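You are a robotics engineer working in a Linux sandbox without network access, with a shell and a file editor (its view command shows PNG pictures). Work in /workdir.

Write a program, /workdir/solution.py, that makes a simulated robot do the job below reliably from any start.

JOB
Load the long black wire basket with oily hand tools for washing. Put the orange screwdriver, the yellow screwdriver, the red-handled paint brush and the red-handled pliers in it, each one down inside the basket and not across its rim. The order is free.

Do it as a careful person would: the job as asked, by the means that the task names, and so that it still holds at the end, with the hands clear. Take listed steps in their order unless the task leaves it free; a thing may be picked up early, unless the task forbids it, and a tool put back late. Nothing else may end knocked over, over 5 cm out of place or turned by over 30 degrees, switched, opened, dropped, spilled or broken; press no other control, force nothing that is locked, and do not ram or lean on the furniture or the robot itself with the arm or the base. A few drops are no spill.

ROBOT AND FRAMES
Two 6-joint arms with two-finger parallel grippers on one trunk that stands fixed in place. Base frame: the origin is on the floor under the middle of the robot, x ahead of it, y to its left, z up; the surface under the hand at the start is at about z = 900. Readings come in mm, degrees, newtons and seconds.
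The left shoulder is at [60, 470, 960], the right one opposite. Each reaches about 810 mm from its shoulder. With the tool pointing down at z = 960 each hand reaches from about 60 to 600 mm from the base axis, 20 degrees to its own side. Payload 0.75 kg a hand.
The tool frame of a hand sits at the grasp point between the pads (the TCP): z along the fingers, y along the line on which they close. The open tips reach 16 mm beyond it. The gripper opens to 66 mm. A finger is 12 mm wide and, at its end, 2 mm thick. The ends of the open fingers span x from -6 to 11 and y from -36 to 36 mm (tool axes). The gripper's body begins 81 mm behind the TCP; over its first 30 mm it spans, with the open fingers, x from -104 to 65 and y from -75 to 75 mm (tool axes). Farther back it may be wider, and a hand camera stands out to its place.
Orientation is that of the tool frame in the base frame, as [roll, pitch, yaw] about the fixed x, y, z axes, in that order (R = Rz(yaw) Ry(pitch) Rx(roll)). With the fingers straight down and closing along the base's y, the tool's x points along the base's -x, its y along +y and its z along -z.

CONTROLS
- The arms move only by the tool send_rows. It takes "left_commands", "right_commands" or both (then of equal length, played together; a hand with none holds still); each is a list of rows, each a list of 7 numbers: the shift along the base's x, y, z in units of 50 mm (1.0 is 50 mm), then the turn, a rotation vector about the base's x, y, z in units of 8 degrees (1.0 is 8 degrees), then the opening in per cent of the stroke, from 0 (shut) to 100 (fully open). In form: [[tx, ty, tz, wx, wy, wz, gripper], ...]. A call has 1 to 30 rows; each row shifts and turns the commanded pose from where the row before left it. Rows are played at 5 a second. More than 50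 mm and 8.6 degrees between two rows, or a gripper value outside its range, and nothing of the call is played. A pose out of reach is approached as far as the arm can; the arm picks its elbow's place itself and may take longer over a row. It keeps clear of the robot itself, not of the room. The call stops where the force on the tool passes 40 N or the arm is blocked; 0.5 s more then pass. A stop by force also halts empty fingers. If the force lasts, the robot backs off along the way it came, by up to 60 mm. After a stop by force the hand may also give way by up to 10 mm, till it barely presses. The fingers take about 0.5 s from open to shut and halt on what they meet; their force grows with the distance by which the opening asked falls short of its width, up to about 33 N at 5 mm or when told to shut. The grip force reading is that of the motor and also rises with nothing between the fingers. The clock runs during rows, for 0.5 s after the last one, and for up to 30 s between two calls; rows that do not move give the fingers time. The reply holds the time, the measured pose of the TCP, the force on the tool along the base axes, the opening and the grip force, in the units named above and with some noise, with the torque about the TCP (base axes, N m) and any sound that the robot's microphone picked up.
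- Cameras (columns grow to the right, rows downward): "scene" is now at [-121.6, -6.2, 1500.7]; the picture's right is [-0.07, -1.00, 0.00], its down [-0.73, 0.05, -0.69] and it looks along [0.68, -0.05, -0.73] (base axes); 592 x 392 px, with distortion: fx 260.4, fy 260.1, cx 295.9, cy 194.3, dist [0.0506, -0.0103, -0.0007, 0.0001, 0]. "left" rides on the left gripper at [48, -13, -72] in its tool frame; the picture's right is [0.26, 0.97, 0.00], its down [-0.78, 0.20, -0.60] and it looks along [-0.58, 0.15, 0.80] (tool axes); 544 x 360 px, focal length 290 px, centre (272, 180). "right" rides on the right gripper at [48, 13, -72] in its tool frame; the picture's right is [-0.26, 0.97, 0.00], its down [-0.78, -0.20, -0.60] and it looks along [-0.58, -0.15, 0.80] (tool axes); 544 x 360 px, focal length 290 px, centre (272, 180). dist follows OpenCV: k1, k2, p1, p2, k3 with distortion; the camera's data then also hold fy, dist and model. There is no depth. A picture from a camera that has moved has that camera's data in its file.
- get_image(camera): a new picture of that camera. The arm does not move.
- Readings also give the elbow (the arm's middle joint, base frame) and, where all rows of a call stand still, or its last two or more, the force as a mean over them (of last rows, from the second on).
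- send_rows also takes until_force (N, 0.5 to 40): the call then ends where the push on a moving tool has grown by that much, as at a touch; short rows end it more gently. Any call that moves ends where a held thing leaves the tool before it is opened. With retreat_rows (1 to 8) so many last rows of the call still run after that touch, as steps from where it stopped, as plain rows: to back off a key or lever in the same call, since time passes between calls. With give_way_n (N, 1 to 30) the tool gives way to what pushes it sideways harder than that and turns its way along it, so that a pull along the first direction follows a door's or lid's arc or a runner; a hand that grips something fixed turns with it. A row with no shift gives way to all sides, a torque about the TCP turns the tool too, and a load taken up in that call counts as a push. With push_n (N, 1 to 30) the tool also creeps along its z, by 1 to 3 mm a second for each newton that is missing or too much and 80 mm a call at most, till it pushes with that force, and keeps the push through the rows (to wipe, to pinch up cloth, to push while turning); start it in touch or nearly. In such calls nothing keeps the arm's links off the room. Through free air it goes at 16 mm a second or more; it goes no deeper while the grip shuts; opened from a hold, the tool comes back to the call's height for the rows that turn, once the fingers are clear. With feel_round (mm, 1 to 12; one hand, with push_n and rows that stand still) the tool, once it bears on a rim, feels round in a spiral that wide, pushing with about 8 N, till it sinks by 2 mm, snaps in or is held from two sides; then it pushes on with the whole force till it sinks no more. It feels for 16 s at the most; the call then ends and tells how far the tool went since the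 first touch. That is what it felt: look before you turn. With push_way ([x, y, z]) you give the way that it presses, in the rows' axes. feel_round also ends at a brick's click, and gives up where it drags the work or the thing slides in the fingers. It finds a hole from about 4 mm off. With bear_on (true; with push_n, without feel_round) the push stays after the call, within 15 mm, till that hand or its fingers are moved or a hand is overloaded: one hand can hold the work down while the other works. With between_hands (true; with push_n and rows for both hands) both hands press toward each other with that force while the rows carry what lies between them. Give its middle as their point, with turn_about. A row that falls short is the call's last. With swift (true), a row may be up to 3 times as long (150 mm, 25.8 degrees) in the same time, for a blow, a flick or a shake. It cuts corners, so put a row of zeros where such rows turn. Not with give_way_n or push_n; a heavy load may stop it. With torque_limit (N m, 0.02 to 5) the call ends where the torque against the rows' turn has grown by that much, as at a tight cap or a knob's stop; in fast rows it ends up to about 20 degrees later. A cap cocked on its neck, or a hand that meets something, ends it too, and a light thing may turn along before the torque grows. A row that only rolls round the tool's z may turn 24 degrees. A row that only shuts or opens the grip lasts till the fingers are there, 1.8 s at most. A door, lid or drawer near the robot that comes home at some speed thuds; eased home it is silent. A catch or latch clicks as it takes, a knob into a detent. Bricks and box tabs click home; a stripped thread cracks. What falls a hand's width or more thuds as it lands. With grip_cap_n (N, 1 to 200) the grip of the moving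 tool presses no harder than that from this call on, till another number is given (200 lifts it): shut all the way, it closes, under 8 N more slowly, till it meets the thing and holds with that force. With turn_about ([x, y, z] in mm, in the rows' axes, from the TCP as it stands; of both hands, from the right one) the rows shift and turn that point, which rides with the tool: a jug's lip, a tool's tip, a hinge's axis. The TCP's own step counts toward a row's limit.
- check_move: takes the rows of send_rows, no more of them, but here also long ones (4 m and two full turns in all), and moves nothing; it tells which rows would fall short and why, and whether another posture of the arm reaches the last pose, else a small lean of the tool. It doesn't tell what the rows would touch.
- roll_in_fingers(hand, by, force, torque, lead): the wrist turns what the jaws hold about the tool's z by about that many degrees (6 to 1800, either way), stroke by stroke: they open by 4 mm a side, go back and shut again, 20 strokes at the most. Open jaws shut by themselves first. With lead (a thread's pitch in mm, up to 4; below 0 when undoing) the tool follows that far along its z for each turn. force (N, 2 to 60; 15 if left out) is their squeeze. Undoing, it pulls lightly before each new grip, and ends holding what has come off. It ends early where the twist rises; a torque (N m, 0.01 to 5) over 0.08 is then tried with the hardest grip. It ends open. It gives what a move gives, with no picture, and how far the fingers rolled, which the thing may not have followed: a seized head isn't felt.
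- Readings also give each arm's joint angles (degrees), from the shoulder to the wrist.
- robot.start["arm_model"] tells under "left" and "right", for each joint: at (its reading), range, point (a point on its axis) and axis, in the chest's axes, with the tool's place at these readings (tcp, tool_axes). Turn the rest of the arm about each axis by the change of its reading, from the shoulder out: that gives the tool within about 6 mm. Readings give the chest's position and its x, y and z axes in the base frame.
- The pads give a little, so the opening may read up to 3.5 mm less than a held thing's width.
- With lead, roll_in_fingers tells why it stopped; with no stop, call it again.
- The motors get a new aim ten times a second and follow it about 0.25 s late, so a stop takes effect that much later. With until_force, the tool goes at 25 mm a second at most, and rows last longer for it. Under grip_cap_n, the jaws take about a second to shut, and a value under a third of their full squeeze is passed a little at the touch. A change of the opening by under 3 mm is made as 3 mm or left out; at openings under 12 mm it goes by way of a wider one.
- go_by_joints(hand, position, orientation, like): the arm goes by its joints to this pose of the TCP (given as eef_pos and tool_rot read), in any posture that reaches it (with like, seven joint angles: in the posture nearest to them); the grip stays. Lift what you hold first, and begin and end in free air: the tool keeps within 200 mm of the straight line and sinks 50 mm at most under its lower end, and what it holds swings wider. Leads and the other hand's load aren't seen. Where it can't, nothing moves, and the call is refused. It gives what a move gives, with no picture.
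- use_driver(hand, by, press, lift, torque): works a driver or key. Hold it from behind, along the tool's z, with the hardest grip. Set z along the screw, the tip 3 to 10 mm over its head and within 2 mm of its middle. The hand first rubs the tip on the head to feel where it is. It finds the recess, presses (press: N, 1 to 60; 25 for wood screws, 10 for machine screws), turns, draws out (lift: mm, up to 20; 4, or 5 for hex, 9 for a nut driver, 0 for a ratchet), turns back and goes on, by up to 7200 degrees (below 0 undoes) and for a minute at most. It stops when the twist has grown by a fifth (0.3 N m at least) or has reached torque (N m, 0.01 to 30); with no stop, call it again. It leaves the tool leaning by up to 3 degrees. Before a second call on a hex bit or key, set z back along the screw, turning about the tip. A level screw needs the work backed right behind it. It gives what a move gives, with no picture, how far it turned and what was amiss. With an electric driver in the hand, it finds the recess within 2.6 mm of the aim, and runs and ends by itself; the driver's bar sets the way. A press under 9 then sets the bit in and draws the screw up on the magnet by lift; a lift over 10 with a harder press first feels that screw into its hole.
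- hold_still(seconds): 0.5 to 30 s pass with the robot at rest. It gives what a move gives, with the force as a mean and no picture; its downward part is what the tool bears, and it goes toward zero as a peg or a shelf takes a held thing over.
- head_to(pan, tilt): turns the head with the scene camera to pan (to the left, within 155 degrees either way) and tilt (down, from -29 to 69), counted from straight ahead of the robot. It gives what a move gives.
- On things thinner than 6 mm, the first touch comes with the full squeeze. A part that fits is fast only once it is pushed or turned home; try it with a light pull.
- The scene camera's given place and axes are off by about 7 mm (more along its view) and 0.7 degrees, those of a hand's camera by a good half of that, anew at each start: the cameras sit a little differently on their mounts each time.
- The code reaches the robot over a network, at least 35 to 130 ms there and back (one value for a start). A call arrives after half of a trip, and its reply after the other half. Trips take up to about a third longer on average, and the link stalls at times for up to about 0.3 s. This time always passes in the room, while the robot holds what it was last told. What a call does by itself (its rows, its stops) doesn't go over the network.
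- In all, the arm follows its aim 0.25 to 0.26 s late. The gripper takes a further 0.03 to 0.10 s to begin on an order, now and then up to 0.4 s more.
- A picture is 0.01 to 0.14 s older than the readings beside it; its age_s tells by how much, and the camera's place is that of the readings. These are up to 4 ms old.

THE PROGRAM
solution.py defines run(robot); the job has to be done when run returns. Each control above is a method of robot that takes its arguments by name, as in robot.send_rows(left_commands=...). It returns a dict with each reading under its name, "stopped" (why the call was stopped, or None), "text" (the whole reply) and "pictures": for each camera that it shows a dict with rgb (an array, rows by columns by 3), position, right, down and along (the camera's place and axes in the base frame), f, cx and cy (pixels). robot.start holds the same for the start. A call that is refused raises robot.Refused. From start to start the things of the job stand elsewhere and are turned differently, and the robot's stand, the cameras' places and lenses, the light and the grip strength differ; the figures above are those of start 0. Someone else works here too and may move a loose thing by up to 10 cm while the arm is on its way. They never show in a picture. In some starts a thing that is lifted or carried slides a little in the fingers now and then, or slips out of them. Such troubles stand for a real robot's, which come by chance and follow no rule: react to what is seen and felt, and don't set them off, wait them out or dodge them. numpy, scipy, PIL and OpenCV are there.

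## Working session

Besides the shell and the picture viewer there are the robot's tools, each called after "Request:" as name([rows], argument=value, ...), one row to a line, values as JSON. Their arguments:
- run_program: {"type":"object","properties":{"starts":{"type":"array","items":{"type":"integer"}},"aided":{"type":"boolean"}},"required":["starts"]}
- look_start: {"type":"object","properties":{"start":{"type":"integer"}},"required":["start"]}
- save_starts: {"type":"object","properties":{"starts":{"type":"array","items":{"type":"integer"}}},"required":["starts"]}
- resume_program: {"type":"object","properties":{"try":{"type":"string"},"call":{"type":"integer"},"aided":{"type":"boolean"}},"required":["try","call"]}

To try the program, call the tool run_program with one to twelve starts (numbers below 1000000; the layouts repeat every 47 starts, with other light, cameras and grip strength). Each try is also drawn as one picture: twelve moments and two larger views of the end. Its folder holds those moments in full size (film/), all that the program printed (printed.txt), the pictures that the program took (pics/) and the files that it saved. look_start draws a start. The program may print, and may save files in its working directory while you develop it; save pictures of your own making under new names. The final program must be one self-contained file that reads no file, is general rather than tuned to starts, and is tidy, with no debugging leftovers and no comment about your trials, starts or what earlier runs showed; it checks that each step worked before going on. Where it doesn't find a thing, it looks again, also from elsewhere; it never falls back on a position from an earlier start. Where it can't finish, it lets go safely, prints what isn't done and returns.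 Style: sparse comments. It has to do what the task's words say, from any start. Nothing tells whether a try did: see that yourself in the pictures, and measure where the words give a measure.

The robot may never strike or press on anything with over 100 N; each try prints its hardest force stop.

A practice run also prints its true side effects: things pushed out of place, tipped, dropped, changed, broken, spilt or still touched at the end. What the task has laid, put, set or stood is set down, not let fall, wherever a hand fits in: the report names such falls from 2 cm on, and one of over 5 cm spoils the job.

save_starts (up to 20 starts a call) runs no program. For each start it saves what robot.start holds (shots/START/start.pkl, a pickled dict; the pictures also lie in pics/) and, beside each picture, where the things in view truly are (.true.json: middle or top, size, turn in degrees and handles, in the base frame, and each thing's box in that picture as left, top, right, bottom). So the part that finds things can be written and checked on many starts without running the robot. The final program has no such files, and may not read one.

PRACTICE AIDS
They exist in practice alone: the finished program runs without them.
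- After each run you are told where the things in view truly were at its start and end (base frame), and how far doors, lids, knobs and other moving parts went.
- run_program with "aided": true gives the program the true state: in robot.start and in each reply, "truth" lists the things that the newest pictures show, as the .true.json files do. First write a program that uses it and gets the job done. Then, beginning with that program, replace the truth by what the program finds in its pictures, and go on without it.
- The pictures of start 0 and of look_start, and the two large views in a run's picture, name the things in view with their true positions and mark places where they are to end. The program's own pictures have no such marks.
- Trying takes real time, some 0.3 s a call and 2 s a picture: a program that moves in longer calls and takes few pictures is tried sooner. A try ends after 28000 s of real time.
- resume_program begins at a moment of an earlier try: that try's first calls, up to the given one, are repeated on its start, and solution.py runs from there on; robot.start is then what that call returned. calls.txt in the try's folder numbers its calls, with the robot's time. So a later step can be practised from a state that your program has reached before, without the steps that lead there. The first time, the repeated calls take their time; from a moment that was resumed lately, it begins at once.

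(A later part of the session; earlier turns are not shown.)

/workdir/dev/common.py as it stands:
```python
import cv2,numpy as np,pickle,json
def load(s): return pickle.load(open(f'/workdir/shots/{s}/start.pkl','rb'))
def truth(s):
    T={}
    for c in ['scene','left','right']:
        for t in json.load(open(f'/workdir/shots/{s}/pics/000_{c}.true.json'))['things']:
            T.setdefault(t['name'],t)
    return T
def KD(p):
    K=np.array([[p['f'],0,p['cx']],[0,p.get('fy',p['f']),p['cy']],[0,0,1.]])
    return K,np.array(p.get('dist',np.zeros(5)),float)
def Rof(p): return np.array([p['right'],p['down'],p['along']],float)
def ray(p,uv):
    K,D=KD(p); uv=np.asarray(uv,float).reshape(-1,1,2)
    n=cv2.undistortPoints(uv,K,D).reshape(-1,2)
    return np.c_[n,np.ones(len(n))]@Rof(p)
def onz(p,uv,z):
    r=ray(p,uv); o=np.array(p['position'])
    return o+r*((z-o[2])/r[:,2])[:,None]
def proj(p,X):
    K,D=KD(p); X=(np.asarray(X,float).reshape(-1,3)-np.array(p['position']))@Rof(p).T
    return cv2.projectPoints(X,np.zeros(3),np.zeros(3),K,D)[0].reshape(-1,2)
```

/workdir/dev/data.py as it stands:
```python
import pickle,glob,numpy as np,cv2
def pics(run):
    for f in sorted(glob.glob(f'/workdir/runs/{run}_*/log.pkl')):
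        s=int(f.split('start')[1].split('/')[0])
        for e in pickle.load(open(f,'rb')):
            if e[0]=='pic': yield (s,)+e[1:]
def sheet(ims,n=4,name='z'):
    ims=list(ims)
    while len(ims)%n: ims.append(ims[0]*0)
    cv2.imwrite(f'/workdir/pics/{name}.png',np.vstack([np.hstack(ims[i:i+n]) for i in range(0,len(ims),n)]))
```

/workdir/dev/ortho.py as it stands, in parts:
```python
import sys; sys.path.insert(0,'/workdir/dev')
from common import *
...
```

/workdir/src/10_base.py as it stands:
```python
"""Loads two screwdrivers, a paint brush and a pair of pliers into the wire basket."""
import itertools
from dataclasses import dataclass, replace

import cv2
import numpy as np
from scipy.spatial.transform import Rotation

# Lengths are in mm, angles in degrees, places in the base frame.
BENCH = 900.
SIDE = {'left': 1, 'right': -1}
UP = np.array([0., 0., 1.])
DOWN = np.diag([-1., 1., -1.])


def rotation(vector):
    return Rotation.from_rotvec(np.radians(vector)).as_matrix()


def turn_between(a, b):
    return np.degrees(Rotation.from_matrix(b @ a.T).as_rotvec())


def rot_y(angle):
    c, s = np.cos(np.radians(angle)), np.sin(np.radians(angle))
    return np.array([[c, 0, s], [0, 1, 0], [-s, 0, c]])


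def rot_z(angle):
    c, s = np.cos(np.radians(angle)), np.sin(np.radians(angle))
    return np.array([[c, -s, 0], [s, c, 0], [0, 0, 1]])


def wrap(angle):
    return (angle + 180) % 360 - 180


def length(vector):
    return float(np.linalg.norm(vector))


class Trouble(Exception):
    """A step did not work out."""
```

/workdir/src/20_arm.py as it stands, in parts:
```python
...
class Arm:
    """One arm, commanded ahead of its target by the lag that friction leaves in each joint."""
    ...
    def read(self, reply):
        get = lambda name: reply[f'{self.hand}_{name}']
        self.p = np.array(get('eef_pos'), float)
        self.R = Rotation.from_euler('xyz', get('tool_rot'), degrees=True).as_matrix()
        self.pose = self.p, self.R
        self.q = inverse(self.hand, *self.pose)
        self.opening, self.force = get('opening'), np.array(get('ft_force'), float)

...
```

View /workdir/pics/z.png

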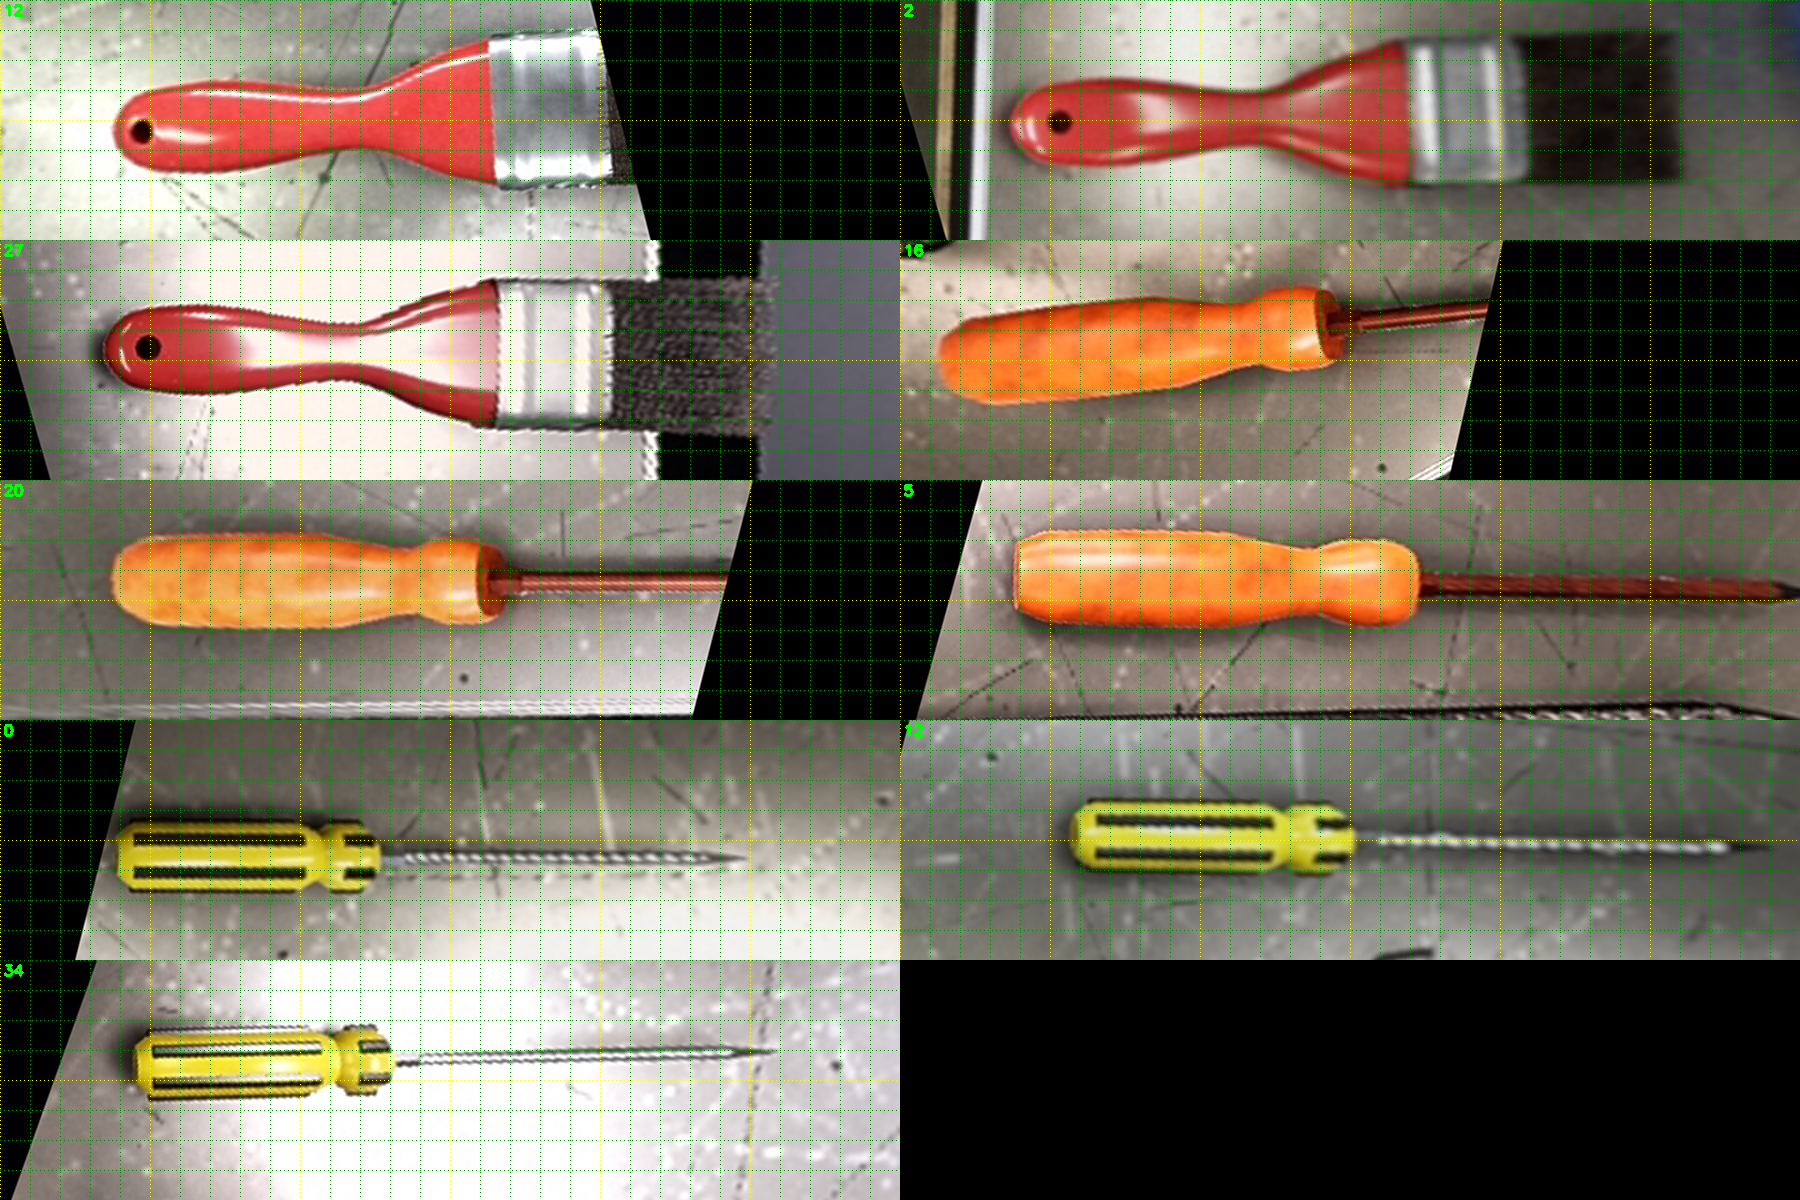

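```bash
cd /workdir; python3 - <<'E'
import sys; sys.path.insert(0,'/workdir/dev')
from data import *
ims=[]
for s,tag,h,pose,op,pic,T in pics('010'):
    if tag[1]=='near' and s in (0,2,16,27):
        im=np.ascontiguousarray((255*(pic['rgb'][:,:,::-1]/255.)**.6).astype(np.uint8)); cv2.putText(im,f'{s} {op}',(3,15),0,.5,(0,255,0),2)
        im[::50,::4]=(0,255,255); im[::4,::50]=(0,255,255); ims.append(im)
sheet(ims,3)
E
```

```text
(no output)
```

View /workdir/pics/z.png

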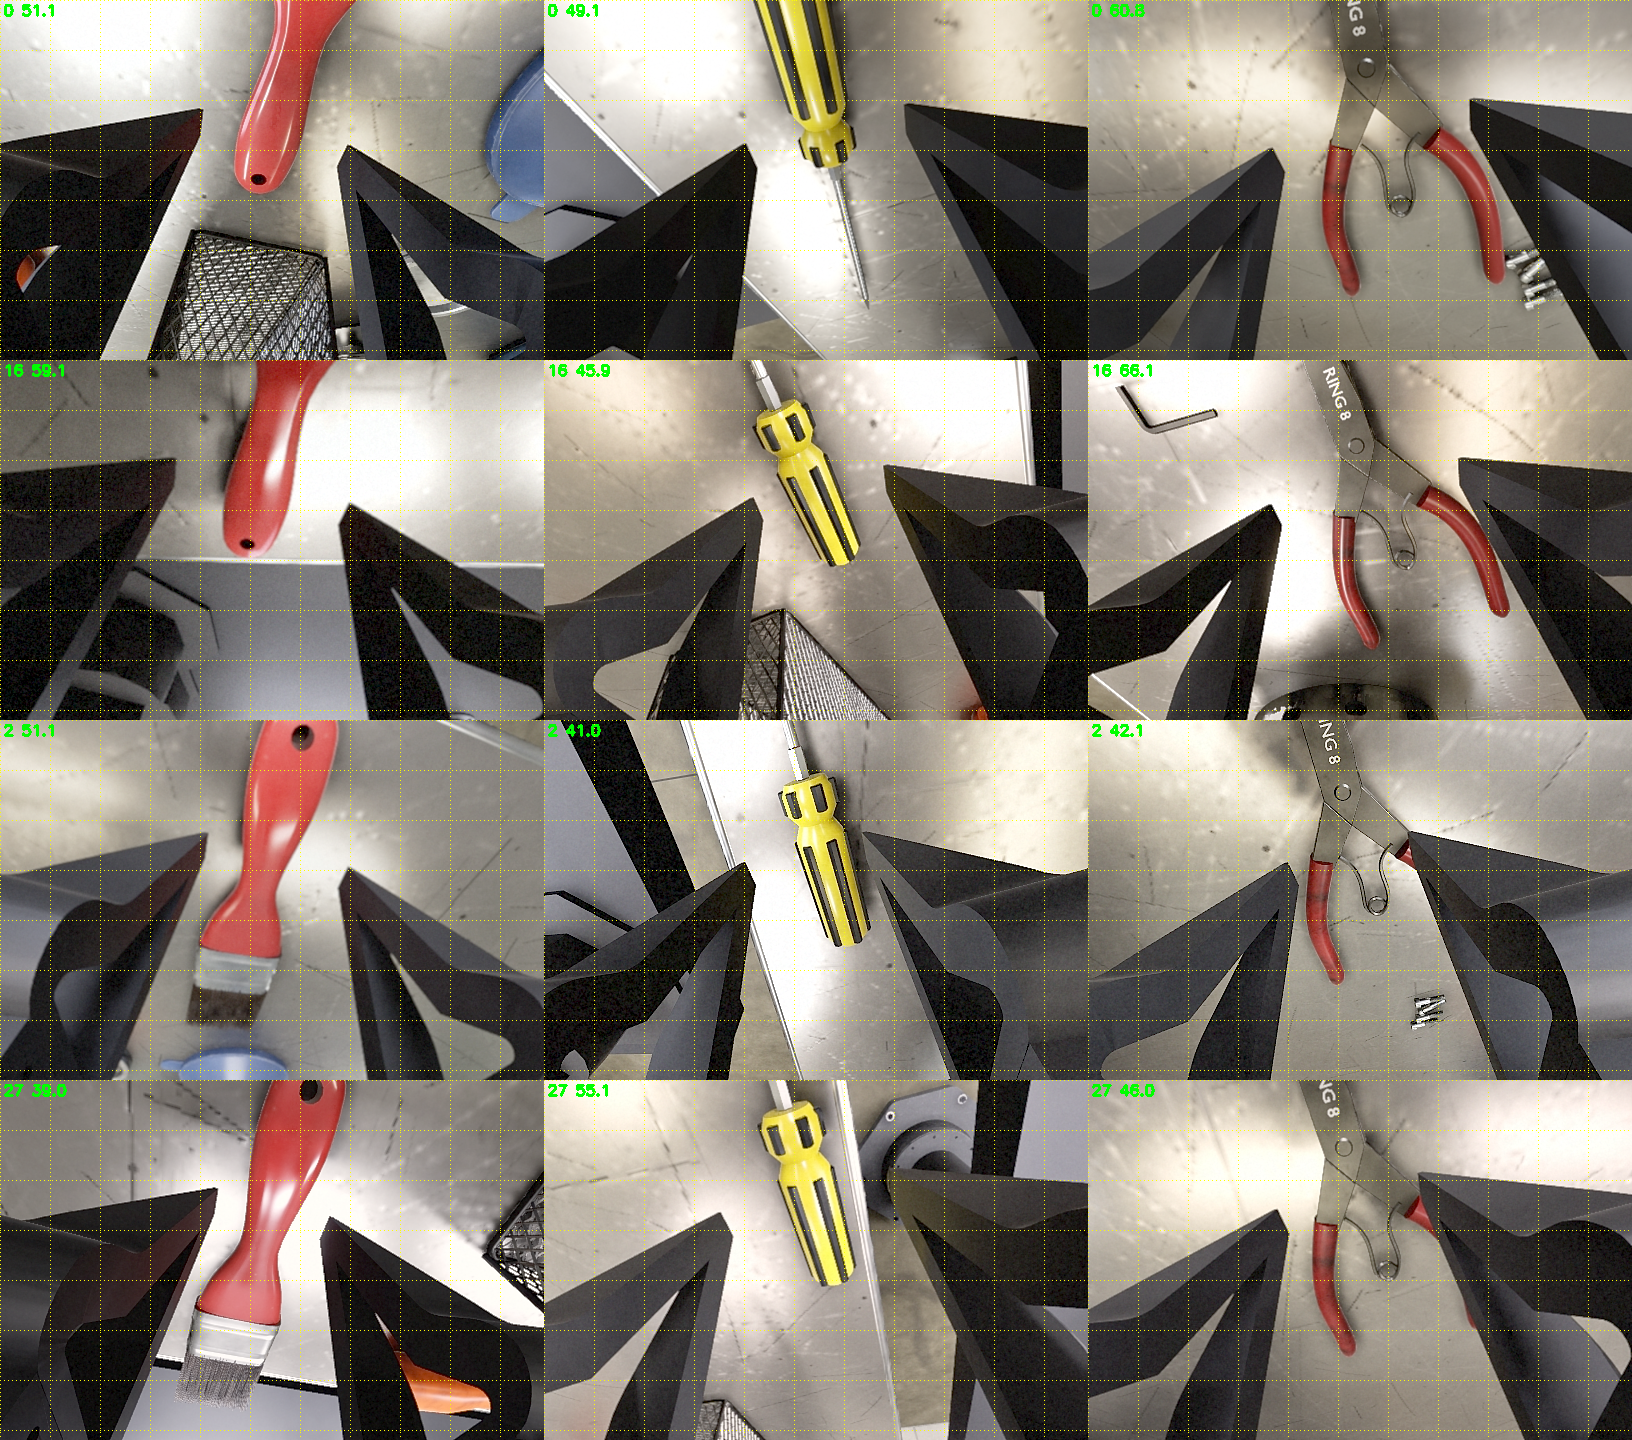

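```bash
cd /workdir; cat > dev/fit_finger.py <<'E'
import sys; sys.path.insert(0,'/workdir/dev')
from data import *
import common
exec(open('/workdir/src/10_base.py').read())
from scipy.optimize import least_squares
np.set_printoptions(precision=1,suppress=True,linewidth=200)
D=[]
for s,tag,h,pose,op,pic,T in pics('010'): D.append((s,h,pose,op,pic))
def local(pose,pic):
    R=np.array([pic['right'],pic['down'],pic['along']]).T
    return (np.array(pic['position'])-pose[0])@pose[1], pose[1].T@R
keys=sorted({(d[0],d[1]) for d in D})
G=np.array([[14,20,-20],[6,1.5,16],[-6,0,16],[-20,0,-25]],float)
def pts(G,op,sg):
    P=G+[0,op/2,0]; P=P*[1,sg,1]
    t=np.linspace(.08,.92,12)[:,None]
    A=np.vstack([P[0]+(P[1]-P[0])*t,P[1]+(P[2]-P[1])*t[2:-2:2],P[2]+(P[3]-P[2])*t]); T=np.repeat(np.diff(P,axis=0),[12,4,12],0)
    return A,T
def pr(X,c,R,pic):
    x=(X-c)@R; return x[:,:2]/x[:,2:]*pic['f']+[pic['cx'],pic['cy']]
off={k:np.zeros(3) for k in keys}
for it,reach in enumerate((30,20,10,5,3)):
    M=[]
    for s,h,pose,op,pic in D:
        c,R=local(pose,pic); L=cv2.GaussianBlur(np.log(pic['rgb'].astype(np.float32).mean(2)+25),(0,0),.8)
        for sg in(-1,1):
            A,T=pts(G,op,sg); u=pr(A,c+off[s,h],R,pic); t=pr(A+T*.01,c+off[s,h],R,pic)-u; n=t[:,::-1]*[1,-1]; n/=np.linalg.norm(n,axis=1)[:,None]
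            ctr=u.mean(0)
            if ((u-ctr)*n).sum()<0: n=-n
            d=np.arange(-reach,reach,.25); S=lambda e:cv2.remap(L,*((u[:,None]+n[:,None]*(d+e)[None,:,None]).astype(np.float32).transpose(2,0,1)),cv2.INTER_LINEAR,borderMode=cv2.BORDER_REPLICATE)
            r=(S(1)-S(-1)); j=r.argmax(1); ok=(r.max(1)>.35)&(u[:,0]>5)&(u[:,0]<539)&(u[:,1]<355)
            M.append((s,h,c,R,pic,op,sg,ok,u+n*d[j][:,None],n))
    def res(x):
        g=x[:12].reshape(4,3); o=dict(zip(keys,x[12:].reshape(-1,3)))
        out=[((pr(pts(g,op,sg)[0],c+o[s,h],R,pic)-m)*n).sum(1)[ok] for s,h,c,R,pic,op,sg,ok,m,n in M]
        return np.concatenate(out+[x[12:]/2.5*3,[g[0,2]+20,g[3,2]+25]])
    r=least_squares(res,np.r_[G.ravel(),np.concatenate([off[k] for k in keys])],loss='cauchy',max_nfev=15)
    G=r.x[:12].reshape(4,3); off=dict(zip(keys,r.x[12:].reshape(-1,3))); print(G.ravel(),np.median(np.abs(r.fun)))
print(off)
for h in SIDE:
    d=[d for d in D if d[1]==h]; print([local(x[2],x[4])[0] for x in d[::5]])
E
python3 dev/fit_finger.py
```

```text
[ 14.   20.8 -21.1   7.1   1.   17.9  -3.6   1.1  16.3 -18.8   5.1 -23.8] 1.050623169387901
[ 14.4  20.2 -19.9   7.3   0.9  19.1  -2.3   0.3  17.5 -18.6   4.9 -25.1] 0.9693516975226211
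[ 14.5  20.5 -20.    7.3   0.9  19.6  -2.5   0.4  18.2 -18.9   5.  -25. ] 0.9088860458106097
[ 14.4  20.7 -20.    7.3   0.9  19.7  -2.6   0.4  18.3 -19.    5.  -25. ] 0.9076811647872762
[ 14.4  20.7 -20.    7.2   0.9  19.6  -2.5   0.4  18.3 -19.1   5.  -25. ] 0.8218103959566044
{(0, 'left'): array([ 3.2, -2. , -1.3]), (0, 'right'): array([-2. , -4.5,  8.7]), (2, 'left'): array([ 5.1, -2.7, -2.2]), (2, 'right'): array([ 0.7,  3.1, -0.7]), (5, 'left'): array([-0.2,  0.4,  4.4]), (5, 'right'): array([ 0.9, -0.2,  0.5]), (12, 'left'): array([2.9, 1.4, 6. ]), (12, 'right'): array([-3.1,  0.2,  6.8]), (16, 'left'): array([-0.5,  3.7,  0.5]), (16, 'right'): array([ 1.8, -1.5, -2.6]), (20, 'left'): array([-2.6, -3.8,  6.4]), (20, 'right'): array([-0. , -4.5,  3.3]), (27, 'left'): array([ 0.9,  1.1, -0.9]), (27, 'right'): array([-5.2,  2. ,  1.7]), (34, 'left'): array([-1. , -0.4, -4.3]), (34, 'right'): array([-2.8,  0.1,  0.1])}
[array([ 47.8, -11.3, -72.4]), array([ 49.1, -12.8, -72.5]), array([ 48.1, -12.2, -72.8]), array([ 48.7, -12.1, -72.5])]
[array([ 47.6,  12.7, -72. ]), array([ 48.7,  11.8, -71.7]), array([ 47.8,  12.7, -71.8]), array([ 49.2,  12.4, -71.4]), array([ 48.7,  12.6, -72.1]), array([ 48.4,  13.3, -71.8]), array([ 48.9,  12.5, -72.3]), array([ 48.4,  13.4, -71.9])]
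```

```bash
cd /workdir; python3 - <<'E'
import sys; sys.path.insert(0,'/workdir/dev')
from data import *
import common
import matplotlib; matplotlib.use('Agg')
E
python3 - <<'E'
import sys; sys.path.insert(0,'/workdir/dev')
from data import *
import common
exec(open('/workdir/src/10_base.py').read())
np.set_printoptions(precision=2,suppress=True,linewidth=200)
def hsv(rgb):
    return cv2.cvtColor(rgb.astype(np.float32)/255,cv2.COLOR_RGB2HSV)
def stats(pic,T,wb):
    rgb=pic['rgb'].astype(np.float32)
    if wb:
        v=rgb.max(2); m=(v>60)&(v<235)&(v-rgb.min(2)<.4*v); g=np.median((rgb/rgb.mean(2,keepdims=True).clip(1))[m],0); rgb=rgb/g
    H=hsv(rgb); out={}
    for n,a in(('paint brush',-50),('orange screwdriver',-70),('yellow screwdriver',-60),('ring pliers',None)):
        if n not in T: continue
        t=T[n]; c=np.array(t['centre'])+(rot_z(t['yaw'])[:,0]*a if a else rot_z(t['yaw']-75)[:,0]*40)
        X=c+np.array([[i,j,0] for i in range(-45,46,2) for j in range(-45,46,2)])
        if ((X-pic['position'])@np.array(pic['along'])).min()<20: continue
        uv=common.proj(pic,X).round().astype(int); ok=(uv>=0).all(1)&(uv[:,0]<H.shape[1])&(uv[:,1]<H.shape[0])
        if ok.mean()<.6: continue
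        p=H[uv[ok,1],uv[ok,0]]; p=p[np.argsort(-p[:,1]*p[:,2])]; k=len(p)//14
        out[n]=(np.median(wrap(p[:k,0])),np.median(p[:k,1]),np.median(p[:k,2]),np.percentile(p[len(p)//2:,1],75))
    return out
for wb in(0,1):
  for src in('scene','hand'):
    R={}
    it=[(common.load(s)['pictures']['scene'],common.truth(s),None) for s in range(36)] if src=='scene' else [(p[5],p[6],p[1][0]) for p in pics('010')]
    for pic,T,only in it:
        for n,v in stats(pic,T,wb).items():
            if only in(None,n): R.setdefault(n,[]).append(v)
    for n,v in R.items(): v=np.array(v); print(wb,src,n[:6],len(v),'hue',np.percentile(v[:,0],[0,50,100]),'S',np.percentile(v[:,1],[0,50,100]),'V',np.percentile(v[:,2],[0,50,100]),'bgS',np.percentile(v[:,3],[50,100]))
E
```

```text
0 scene paint  36 hue [-0.72  1.74  3.4 ] S [0.56 0.68 0.79] V [0.77 0.9  1.  ] bgS [0.08 0.28]
0 scene orange 36 hue [19.53 23.05 27.39] S [0.77 0.82 0.89] V [0.85 0.95 0.97] bgS [0.35 0.56]
0 scene yellow 36 hue [53.03 57.82 62.48] S [0.51 0.59 0.71] V [0.74 0.95 1.  ] bgS [0.13 0.57]
0 scene ring p 36 hue [-0.7   3.69  6.67] S [0.49 0.59 0.7 ] V [0.4  0.54 0.71] bgS [0.2  0.39]
0 hand paint  16 hue [-0.43  1.57  2.25] S [0.69 0.78 0.82] V [0.63 0.75 0.94] bgS [0.1  0.43]
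0 hand orange 8 hue [20.76 22.26 24.48] S [0.8  0.84 0.87] V [0.93 0.96 0.99] bgS [0.16 0.23]
0 hand yellow 16 hue [51.99 54.51 59.25] S [0.65 0.76 0.85] V [0.72 0.92 1.  ] bgS [0.16 0.29]
0 hand ring p 12 hue [1.54 2.56 3.45] S [0.68 0.79 0.82] V [0.4  0.44 0.53] bgS [0.22 0.27]
1 scene paint  36 hue [-1.    0.57  1.57] S [0.56 0.67 0.75] V [0.76 0.87 1.  ] bgS [0.06 0.19]
1 scene orange 36 hue [19.76 22.68 26.33] S [0.77 0.81 0.89] V [0.84 0.92 0.99] bgS [0.32 0.51]
1 scene yellow 36 hue [53.82 58.31 63.06] S [0.5  0.57 0.76] V [0.64 0.94 1.02] bgS [0.1  0.54]
1 scene ring p 36 hue [-1.29  2.26  4.62] S [0.48 0.58 0.67] V [0.39 0.51 0.71] bgS [0.17 0.28]
1 hand paint  16 hue [-0.71  0.49  1.48] S [0.68 0.76 0.8 ] V [0.61 0.71 0.93] bgS [0.06 0.43]
1 hand orange 8 hue [21.48 23.01 25.87] S [0.78 0.84 0.86] V [0.86 0.89 0.97] bgS [0.05 0.11]
1 hand yellow 16 hue [55.7  59.17 67.66] S [0.62 0.74 0.84] V [0.7  0.87 1.  ] bgS [0.06 0.15]
1 hand ring p 12 hue [-0.27  0.82  1.33] S [0.66 0.76 0.79] V [0.36 0.4  0.47] bgS [0.03 0.09]Traceback (most recent call last):
  File "<stdin>", line 4, in <module>
ModuleNotFoundError: No module named 'matplotlib'
```

```bash
cd /workdir; cat > src/30_view.py <<'E'

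# ---------------------------------------------------------------- pictures

# Outline of one finger as its hand camera sees it, in tool axes; y counts from the pad.
FINGER = np.array([[14.4, 20.7, -21.6], [7.2, .9, 18.], [-2.5, .4, 16.7], [-19.1, 5., -26.6]])


def ramp(x, low, high):
    return np.clip((x - low) / (high - low), 0, 1)


def lookup(image, uv):
    flat = uv.reshape(-1, uv.shape[-2], 2).clip(-50, 5000).astype(np.float32)
    return cv2.remap(image, flat[..., 0], flat[..., 1], cv2.INTER_LINEAR).reshape(uv.shape[:-1])


class View:
    """An undistorted picture with its camera, its log brightness and its colours."""

    def __init__(self, picture):
        self.f, self.centre = picture['f'], np.array([picture['cx'], picture['cy']])
        self.place = np.array(picture['position'], float)
        self.axes = Rotation.from_matrix(np.array([picture['right'], picture['down'], picture['along']], float).T).as_matrix()
        rgb = np.array(picture['rgb'], np.float32)
        self.free = np.ones(rgb.shape[:2], np.float32)
        if 'dist' in picture:
            K = np.array([[self.f, 0, self.centre[0]], [0, picture['fy'], self.centre[1]], [0, 0, 1]])
            square = K.copy()
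            square[1, 1] = self.f
            rgb, self.free = (cv2.undistort(a, K, np.array(picture['dist'], float), None, square) for a in (rgb, self.free))
        self.light = np.log(rgb.mean(2) + 25)
        top = rgb.max(2)
        grey = (top > 60) & (top < 235) & (top - rgb.min(2) < .4 * top)
        if grey.sum() > 500:
            rgb /= np.median(rgb[grey] / rgb[grey].mean(1, keepdims=True), 0)
        self.hsv = cv2.cvtColor(cv2.GaussianBlur(rgb, (0, 0), .6), cv2.COLOR_RGB2HSV)

    def paint(self, hue):
        """How surely each pixel has the given colour, from 0 to 1."""
        h, s, v = self.hsv.transpose(2, 0, 1)
        off = np.abs(wrap(h - hue))
        return (ramp(off, 19, 11) * ramp(s, .2, .5) * ramp(s * v, 10, 28)).astype(np.float32) * self.free

    def shifted(self, shift, turn=np.zeros(3), about=np.zeros(3)):
        other = object.__new__(View)
        T = rotation(turn)
        other.__dict__.update(self.__dict__, axes=T @ self.axes, place=about + shift + T @ (self.place - about))
        return other

    def project(self, points):
        c = (points - self.place) @ self.axes
        return c[..., :2] / np.maximum(c[..., 2:], 1e-3) * self.f + self.centre

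    def sample(self, image, points):
        return lookup(image, self.project(points))


class HandCamera:
    """Takes pictures and finds, from the fingers in them, how the camera sits on its mount."""
    SHIFTS = np.stack(np.meshgrid(*[np.arange(-9, 9.1, .75)] * 2, np.arange(-12, 12.1, 1.5)), -1).reshape(-1, 3)

    def __init__(self, arm):
        self.arm = arm
        view = View(arm.robot.start['pictures'][arm.hand])
        self.place, self.axes = (view.place - arm.p) @ arm.R, arm.R.T @ view.axes
        self.votes = -.02 * (self.SHIFTS ** 2).sum(1)
        self.calibrate(view)

    def fingers(self):
        return [(FINGER + [0, self.arm.opening / 2, 0]) * [1, side, 1] for side in (-1, 1)]

    def pixels(self, view, points, shift):
        c = (points - self.place - shift) @ self.axes
        return c[..., :2] / c[..., 2:] * view.f + view.centre

    def calibrate(self, view):
        light = cv2.GaussianBlur(view.light, (0, 0), 1.)
        for outline in self.fingers():
            inner = self.pixels(view, outline, 0).mean(0)
            for a, b, n in zip(outline, outline[1:], (12, 5, 12)):
                points = a + np.linspace(.1, .9, n)[:, None] * (b - a)
                uv = self.pixels(view, points, 0)
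                out = (uv[-1] - uv[0])[::-1] * [1, -1]
                out *= 1.5 * np.sign(out @ (uv[0] - inner)) / length(out)
                uv = self.pixels(view, points, self.SHIFTS[:, None])
                self.votes += np.clip(lookup(light, uv + out) - lookup(light, uv - out), -.3, .9).sum(1)

    def look(self, empty=True):
        view = View(self.arm.robot.get_image(camera=self.arm.hand)['pictures'][self.arm.hand])
        if empty:
            self.calibrate(view)
        shift = self.SHIFTS[self.votes.argmax()]
        for outline in self.fingers():
            uv = self.pixels(view, outline, shift)
            wedge = np.array([uv[1] + 6 * (uv[0] - uv[1]), uv[1], uv[2], uv[2] + 6 * (uv[3] - uv[2])]).astype(np.int32)
            cv2.fillPoly(view.free, [wedge], 0)
            cv2.polylines(view.free, [wedge], True, 0, 9)
        R = view.axes @ self.axes.T
        view.tcp = view.place - R @ self.place
        return view.shifted(R @ shift)

E
cat > src/40_tools.py <<'E'

# ---------------------------------------------------------------- the tools


def symmetric(*profile):
    half = np.array(profile, float)
    return np.vstack([half, half[::-1] * [1, -1]])


def bent_rod(*profile):
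    rod = np.array(profile, float)
    tangent = np.gradient(rod[:, :2], axis=0)
    side = tangent[:, ::-1] * [-1, 1] / np.linalg.norm(tangent, axis=1, keepdims=True) * rod[:, 2:]
    return np.vstack([rod[:, :2] + side, (rod[:, :2] - side)[::-1]])


def outline(polygons, spacing):
    """Evenly spaced points round the polygons, with their outward normals."""
    points, normals = [], []
    for polygon in polygons:
        loop = np.vstack([polygon, polygon[:1]])
        way = np.r_[0, np.cumsum(np.linalg.norm(np.diff(loop, axis=0), axis=1))]
        at = lambda s: np.stack([np.interp(s % way[-1], way, loop[:, i]) for i in range(2)], -1)
        s = np.arange(0, way[-1], spacing)
        tangent = at(s + 1.5) - at(s - 1.5)
        sense = np.sign(cv2.contourArea(polygon.astype(np.float32), True))
        points.append(at(s))
        normals.append(sense * tangent[:, ::-1] * [1, -1] / np.linalg.norm(tangent, axis=1, keepdims=True))
    return tuple(np.pad(np.vstack(a), ((0, 0), (0, 1))) for a in (points, normals))


@dataclass(frozen=True, eq=False)
class Tool:
    """Shape of a tool, with x along it toward its working end and the origin where it is gripped."""
    name: str
    hue: float
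    handle: list
    blade: np.ndarray
    height: float
    roundness: float
    butt: float
    tip: float


PLIERS_GRIP = bent_rod((-36, 20, 5.5), (-50, 28, 6), (-65, 35, 6), (-80, 39, 6), (-100, 42, 6), (-120, 44, 6), (-138, 45.5, 5.5), (-144, 46, 2))
ORANGE = Tool('orange screwdriver', 23, [symmetric((-98, 7), (-92, 13), (-84, 15.5), (-30, 15.5), (0, 10.7), (12, 13.5), (26, 14), (34, 11), (36, 5))],
              symmetric((40, 3.5), (155, 3.3)), 17, 11, -98, 158)
YELLOW = Tool('yellow screwdriver', 58, [symmetric((-68, 5), (-63, 11), (-5, 11), (0, 8.5), (5, 11), (15, 11), (19, 6))],
              symmetric((24, 2.5), (135, 2.3)), 12, 8, -68, 141)
BRUSH = Tool('paint brush', 0, [symmetric((-75, 2), (-72, 8), (-65, 13), (-55, 14.5), (-40, 14.5), (-20, 11.5), (-2, 9), (7, 10), (20, 15), (35, 21.5), (45, 23.5), (53, 24))],
             symmetric((56, 24.5), (145, 25)), 9, 4, -75, 145)
PLIERS = Tool('pliers', 0, [PLIERS_GRIP, PLIERS_GRIP * [1, -1]],
              symmetric((-33, 24), (-6, 9.5), (8, 10), (75, 2)), 6, 5, -144, 75)


@dataclass
class Sighting:
    point: np.ndarray
    yaw: float
    score: float
    seen: float
    match: float


def stencil(tool, yaw, cell):
    """Masks of the handle and of a band round it, as seen from above."""
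    polygons = [np.pad(p, ((0, 0), (0, 1))) @ rot_z(yaw).T for p in tool.handle]
    low = np.vstack(polygons).min(0)[:2] - 14
    size = np.ceil((np.vstack(polygons).max(0)[:2] + 14 - low) / cell).astype(int)
    inside = np.zeros(size[::-1] * 4, np.float32)
    cv2.fillPoly(inside, [np.rint((p[:, :2] - low) / cell * 4).astype(np.int32) for p in polygons], 1)
    gap = cv2.distanceTransform((1 - inside).astype(np.uint8), cv2.DIST_L2, 3) * cell / 4
    band = ((gap > 3) & (gap < 13)).astype(np.float32)
    return [cv2.resize(a, tuple(size), interpolation=cv2.INTER_AREA) for a in (inside, band)], low + cell / 2


def candidates(view, tool, paint, low, high, cell, keep):
    xs, ys = (np.arange(low[i] - 150, high[i] + 150, cell) for i in range(2))
    grid = np.stack([*np.meshgrid(xs, ys), np.full((len(ys), len(xs)), BENCH + tool.height)], -1)
    colour, free = view.sample(paint, grid), view.sample(view.free, grid)
    found = []
    for yaw in range(0, 360, 6):
        (inside, band), corner = stencil(tool, yaw, cell)
        table = cv2.matchTemplate(colour, 1.35 * inside - band, cv2.TM_CCORR) - .35 * cv2.matchTemplate(free, inside, cv2.TM_CCORR)
        x, y = xs[:table.shape[1]] - corner[0], ys[:table.shape[0]] - corner[1]
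        table[:, (x < low[0]) | (x > high[0])] = table[(y < low[1]) | (y > high[1])] = -1e9
        j, i = np.unravel_index(table.argmax(), table.shape)
        found.append((table[j, i] / inside.sum(), x[i], y[j], yaw))
    best = []
    for score, x, y, yaw in sorted(found, reverse=True):
        if score > .06 and all(abs(wrap(yaw - b[2])) > 40 for b in best):
            best.append((x, y, yaw))
    return best[:keep]


def fit_outline(view, tool, paint, guess, spread):
    """Pulls the handle's outline onto the colour edge; its height and slope take up the camera's error."""
    points, normals = outline(tool.handle, 3.)
    state = np.array([guess[0], guess[1], BENCH + tool.height, 0, 0, guess[2]], float)
    prior, weight = state.copy(), np.array([30, 30, spread[0], spread[1], spread[1], 20.]) ** -2.

    def placed(s):
        R = rotation([s[3], s[4], 0]) @ rot_z(s[5])
        X, n = s[:3] + points @ R.T, normals @ R.T
        sight = (X - view.place) / np.linalg.norm(X - view.place, axis=1, keepdims=True)
        rim = n - sight * (n * sight).sum(1, keepdims=True)
        rim /= np.linalg.norm(rim, axis=1, keepdims=True)
        return X + tool.roundness * (rim - n), rim

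    pixel = length(state[:3] - view.place) / view.f
    for reach in (7, 5, 4, 3, 2, 1.5):
        X, n = placed(state)
        d = np.linspace(-1, 1, 25) * max(reach, 1.5 * pixel)
        gap = max(1.2 * pixel, .8)
        inner, outer = (X[:, None] + (d + e)[:, None] * n[:, None] for e in (-gap, gap))
        step = (view.sample(paint, inner) - view.sample(paint, outer)) * (view.sample(view.free, outer) > .99) * (view.sample(view.free, inner) > .99)
        peak = np.maximum(step - .7 * step.max(1, keepdims=True), 0) * np.exp(-(d / d[-1]) ** 2)
        miss = (peak * d).sum(1) / (peak.sum(1) + 1e-6)
        J = np.stack([((placed(state + e * .1)[0] - X) * n).sum(1) * 10 for e in np.eye(6)], 1)
        w = ramp(step.max(1), .15, .5) / (1 + (miss / (.5 * d[-1])) ** 2) / (2 * gap) ** 2
        state += np.linalg.solve(J.T * w @ J + np.diag(weight), J.T @ (w * miss) + weight * (prior - state))

    X, n = placed(state)
    gap = max(2., pixel)
    inner, outer = (X + e * n for e in (-gap, gap))
    seen = (view.sample(view.free, inner) > .99) & (view.sample(view.free, outer) > .99)
    edge = (view.sample(paint, inner) - view.sample(paint, outer)) * seen
    return state, seen.mean(), edge.sum() / max(seen.sum(), 1), weight[2:5] @ (state - prior)[2:5] ** 2


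def blade_evidence(view, tool, state):
    """Brightness edges along the bare part, which tell the tool's two ends apart."""
    points, normals = outline([tool.blade], 4.)
    sides = np.abs(normals[:, 1]) > .7
    best = 0
    for yaw in state[5] + np.arange(-4, 4.1):
        R = rotation([state[3], state[4], 0]) @ rot_z(yaw)
        X = state[:3] + (points[sides, None] + np.array([-3, -1.5, 0, 1.5, 3])[:, None] * normals[sides, None]) @ R.T
        light = view.sample(view.light, X) * 1
        seen = view.sample(view.free, X).min(1) > .99
        best = max(best, (np.minimum(np.ptp(light, axis=1), .4) * seen).sum() / .4 / max(seen.sum(), 12))
    return best


def find_tool(view, tool, low, high):
    """The best sighting of the tool with its grip between two corners on the bench, or None."""
    paint = view.paint(tool.hue)
    by_hand = hasattr(view, 'tcp')
    found = []
    for guess in candidates(view, tool, paint, low, high, 3., 3):
        state, seen, match, strain = fit_outline(view, tool, paint, guess, (8., 3.) if by_hand else (1., .3))
        score = seen * (match - .25) + .3 * blade_evidence(view, tool, state) - .005 * strain
        found.append(Sighting(state[:3], state[5], score, seen, match))
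    return max(found, key=lambda s: s.score, default=None)

E
cat > dev/lib.py <<'E'
import sys,glob,time; sys.path.insert(0,'/workdir/dev')
import common
from data import *
for _f in sorted(glob.glob('/workdir/src/[1-7]*.py')): exec(compile(open(_f).read(),_f,'exec'))
np.set_printoptions(precision=1,suppress=True,linewidth=200)
NAME={'orange screwdriver':(ORANGE,-30),'yellow screwdriver':(YELLOW,-36.5),'paint brush':(BRUSH,-35),'ring pliers':(PLIERS,0)}
def true_pose(T,n):
    t=T[n]
    if n=='ring pliers': return np.array(t['centre'])+rot_z(t['yaw'])@np.array([-2.1,41.2,0]),t['yaw']+105
    return np.array(t['centre'])+rot_z(t['yaw'])[:,0]*NAME[n][1],t['yaw']
class FakeRobot:
    def __init__(s,n): s.start=common.load(n)
    def get_image(s,camera): return {'pictures':{camera:s.pic}}
def draw_tool(im,v,tool,point,yaw,col=(0,255,0),k=1):
    for p in tool.handle+[tool.blade]:
        X=point+np.pad(p,((0,0),(0,1)))@rot_z(yaw).T
        cv2.polylines(im,[np.rint(v.project(X).clip(-2000,2000)*k*8).astype(np.int32)],True,col,1,cv2.LINE_AA,3)
E
cat > dev/t_tools.py <<'E'
exec(open('/workdir/dev/lib.py').read())
cams={};ims=[]
for s,tag,h,pose,op,pic,T in pics('010'):
    if (s,h) not in cams: cams[s,h]=HandCamera(Arm(FakeRobot(s),h)); c=cams[s,h]; print('start cal',s,h,c.SHIFTS[c.votes.argmax()])
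    c=cams[s,h]; c.arm.robot.pic=pic; c.arm.opening=op; t0=time.time(); v=c.look()
    tool=NAME[tag[0]][0]; g,yaw=true_pose(T,tag[0]); t1=time.time()
    f=find_tool(v,tool,g[:2]-130,g[:2]+130)
    if f is None: print(s,tag,'none'); continue
    print(s,tag[0][:6],tag[1],c.SHIFTS[c.votes.argmax()],'err',(f.point-g)@rot_z(yaw),round(wrap(f.yaw-yaw),1),'%.2f seen %.2f match %.2f'%(f.score,f.seen,f.match),'%.2f %.2f'%(t1-t0,time.time()-t1))
    im=pic['rgb'][:,:,::-1].copy(); im[v.free<.5,0]=90; draw_tool(im,v,tool,f.point,f.yaw)
    if tag[1]==sys.argv[1]: ims.append(cv2.resize(im,(408,270),interpolation=cv2.INTER_AREA))
sheet(ims[:20],4)
E
python3 dev/t_tools.py near
```

```text
start cal 0 left [ 3.   0.  -1.5]
0 paint  far [ 3.   0.  -1.5] err [15.1 -8.7 10.1] -0.5 0.49 seen 0.75 match 0.91 0.07 0.09
0 paint  near [ 3.   0.  -1.5] err [-16.6  -6.4   2.6] 178.7 0.38 seen 0.71 match 0.43 0.07 0.09
start cal 0 right [-2.2 -5.2  7.5]
0 orange far [-2.2 -5.2  7.5] err [-6.2  6.4  4.5] 0.5 0.88 seen 0.83 match 0.98 0.06 0.09
0 yellow far [-2.2 -5.2  7.5] err [ -6.7 -10.2  -3.9] -0.1 1.00 seen 0.99 match 0.97 0.07 0.07
0 yellow near [-2.2 -5.2  7.5] err [-4.4 -4.5 -2.1] -1.2 0.77 seen 0.70 match 0.93 0.07 0.07
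0 ring p far [-2.2 -5.2  7.5] err [ 2.  -8.6  0.2] 2.2 1.00 seen 1.00 match 0.97 0.07 0.10
0 ring p near [-2.2 -5.2  7.5] err [ 3.2 -2.7  2.4] 1.4 0.98 seen 0.96 match 0.98 0.07 0.09
start cal 12 left [2.2 1.5 4.5]
12 paint  far [2.2 1.5 4.5] err [-2.6 -1.7 -5.6] 3.1 0.82 seen 1.00 match 0.77 0.07 0.09
12 paint  near [2.2 1.5 4.5] err [4.9 1.2 8.2] 2.8 0.44 seen 0.60 match 1.00 0.07 0.09
12 orange far [2.2 1.5 4.5] err [-10.7   7.    6.7] 3.5 0.83 seen 0.75 match 0.98 0.07 0.09
start cal 12 right [-3.  0.  6.]
12 yellow far [-3.  0.  6.] err [9.7 1.5 3.8] -0.8 1.02 seen 1.00 match 0.98 0.07 0.07
12 yellow near [-3.  0.  6.] err [ 3.5  2.8 -3.5] -2.2 0.80 seen 0.73 match 0.93 0.07 0.07
12 ring p far [-3.  0.  6.] err [ 4.3 -3.  -0.8] 1.9 0.97 seen 1.00 match 0.94 0.07 0.08
12 ring p near [-3.  0.  6.] err [2.8 2.2 2.2] 1.4 0.96 seen 1.00 match 0.92 0.07 0.09
start cal 16 left [1.5 4.5 0. ]
16 paint  far [ 1.5  4.5 -1.5] err [ 0.9 -4.3 -2.7] 1.5 0.60 seen 0.83 match 0.98 0.07 0.09
16 paint  near [ 1.5  4.5 -1.5] err [ 4.3 -0.2  7.4] 1.8 0.42 seen 0.60 match 0.96 0.07 0.10
start cal 16 right [ 1.5 -1.5 -4.5]
16 orange far [ 1.5 -1.5 -4.5] err [-4.4  9.7  2.9] 5.8 1.00 seen 1.00 match 0.96 0.07 0.09
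16 yellow far [ 1.5 -1.5 -4.5] err [13.   9.  -3.6] 7.2 0.94 seen 1.00 match 0.89 0.07 0.08
16 yellow near [ 1.5 -1.5 -4.5] err [ 0.9  7.9 -4.5] 9.1 0.83 seen 1.00 match 0.93 0.07 0.08
16 ring p far [ 1.5 -1.5 -4.5] err [-12.6 -11.5   9.8] 8.9 0.96 seen 1.00 match 0.96 0.07 0.11
16 ring p near [ 1.5 -1.5 -4.5] err [-2.8  0.9  3.2] 10.5 0.89 seen 0.83 match 0.98 0.07 0.11
start cal 2 left [ 5.2 -3.  -4.5]
2 paint  far [ 5.2 -3.  -4.5] err [-8.1 -2.9  8.6] 1.4 0.97 seen 1.00 match 0.97 0.07 0.09
2 paint  near [ 5.2 -3.  -4.5] err [-4.1 -2.7  8.3] 1.9 0.96 seen 0.90 match 1.00 0.07 0.09
start cal 2 right [ 0.   3.  -1.5]
2 orange far [ 0.8  3.  -3. ] err [-17.7  -8.1   8.4] -2.2 0.78 seen 0.78 match 0.91 0.07 0.09
2 yellow far [ 0.8  3.  -3. ] err [-10.   -8.4  -0.8] -3.3 0.98 seen 1.00 match 0.93 0.07 0.07
2 yellow near [ 0.8  3.  -3. ] err [-6.8 -1.9 -4.4] -2.0 0.84 seen 1.00 match 0.91 0.07 0.07
2 ring p far [ 0.8  3.  -3. ] err [ 6.3 11.6 -2.3] -1.2 1.00 seen 1.00 match 0.96 0.07 0.10
2 ring p near [ 0.8  3.  -3. ] err [2.1 0.7 2.1] 0.4 0.64 seen 0.49 match 0.95 0.09 0.12
start cal 20 left [-3.8 -2.2  4.5]
20 paint  far [-3.8 -3.   4.5] err [  5.9 -10.   13.2] 1.0 0.49 seen 0.80 match 0.88 0.09 0.13
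20 paint  near [-3.8 -3.   4.5] err [ 1.9 -2.8  9.8] 2.3 0.37 seen 0.60 match 0.89 0.09 0.13
start cal 20 right [ 0.  -4.5  3. ]
20 orange far [ 0.  -4.5  1.5] err [17.4 10.3  1.2] -0.4 0.96 seen 1.00 match 0.92 0.10 0.11
20 yellow far [ 0.  -4.5  1.5] err [  2.8 -11.7  -2.2] 0.6 0.95 seen 1.00 match 0.92 0.10 0.10
20 yellow near [ 0.  -4.5  3. ] err [ 3.4 -3.6 -4.7] 1.1 0.77 seen 1.00 match 0.94 0.10 0.11
20 ring p far [ 0.  -4.5  1.5] err [-6.3 -6.3  0.5] 3.7 0.55 seen 0.42 match 0.92 0.10 0.13
20 ring p near [ 0.  -4.5  1.5] err [ 1.3 -4.6  2.9] 0.3 0.29 seen 0.22 match 0.77 0.07 0.09
start cal 27 left [ 0.8  0.  -3. ]
27 paint  far [ 0.8  0.  -3. ] err [-5.6  2.7  7.5] -0.8 0.94 seen 1.00 match 0.90 0.07 0.09
27 paint  near [ 0.8  0.  -3. ] err [-0.4  1.1  6.3] -0.4 0.94 seen 0.89 match 1.00 0.06 0.09
27 orange far [ 0.8  0.  -3. ] err [ 3.1 -1.6  4.2] -0.2 0.92 seen 0.86 match 0.97 0.07 0.11
start cal 27 right [-6.   1.5  1.5]
27 yellow far [-6.   1.5  1.5] err [10.6 -0.3 -4.3] 1.7 0.96 seen 1.00 match 0.91 0.07 0.08
27 yellow near [-6.   1.5  1.5] err [ 1.6  2.  -4.1] 2.3 0.73 seen 1.00 match 0.96 0.07 0.07
27 ring p far [-6.   1.5  1.5] err [ 6.   6.4 -0.8] 3.0 1.03 seen 1.00 match 0.98 0.07 0.09
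27 ring p near [-6.   1.5  1.5] err [4.3 2.5 3.3] 4.3 0.69 seen 0.54 match 0.98 0.07 0.11
start cal 34 left [ 0.   0.8 -6. ]
34 paint  far [ 0.   0.8 -6. ] err [6.7 3.3 0.2] 1.2 0.80 seen 1.00 match 0.77 0.09 0.12
34 paint  near [ 0.   0.8 -6. ] err [5.8 0.4 5.6] 0.2 0.38 seen 0.57 match 0.93 0.08 0.13
start cal 34 right [-3.  -0.8  0. ]
34 orange far [-3.  -0.8  0. ] err [9.5 5.8 3.9] 1.2 0.98 seen 1.00 match 0.94 0.09 0.13
34 yellow far [-3.  -0.8  0. ] err [ 1.9  4.7 -7.1] 1.6 0.97 seen 1.00 match 0.94 0.09 0.10
34 yellow near [-3.  -0.8  0. ] err [  5.9   3.3 -10.6] 2.7 0.72 seen 1.00 match 0.70 0.08 0.08
34 ring p far [-3.  -0.8  0. ] err [ 9.1 -3.7  0.4] 5.1 0.49 seen 0.35 match 0.92 0.07 0.10
34 ring p near [-3.  -0.8  0. ] err [3.3 3.6 2.2] 6.6 0.46 seen 0.30 match 0.95 0.07 0.10
start cal 5 left [ 0.8 -0.8  3. ]
5 paint  far [ 0.8 -0.8  3. ] err [ 5.7 -3.  -3.9] -3.2 0.55 seen 0.93 match 0.77 0.07 0.09
5 paint  near [ 0.8 -0.8  3. ] err [ 8.2 -3.2  7.6] -4.0 0.31 seen 0.60 match 0.78 0.07 0.09
start cal 5 right [ 0.   0.  -1.5]
5 orange far [ 0.   0.  -1.5] err [13.8  6.4  3.7] -1.0 0.94 seen 1.00 match 0.92 0.08 0.08
5 yellow far [ 0.   0.  -1.5] err [-14.4   8.8   3.3] -1.0 0.90 seen 1.00 match 0.87 0.07 0.07
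5 yellow near [ 0.   0.  -1.5] err [-15.3   1.4  -1.8] -2.6 0.95 seen 1.00 match 0.90 0.07 0.07
5 ring p far [ 0.   0.  -1.5] err [ 9.8 -5.  -3.9] 1.6 0.96 seen 1.00 match 0.95 0.07 0.09
5 ring p near [ 0.   0.8 -1.5] err [ 1.8 -2.  -3.2] 1.4 0.64 seen 0.52 match 0.92 0.07 0.09
```

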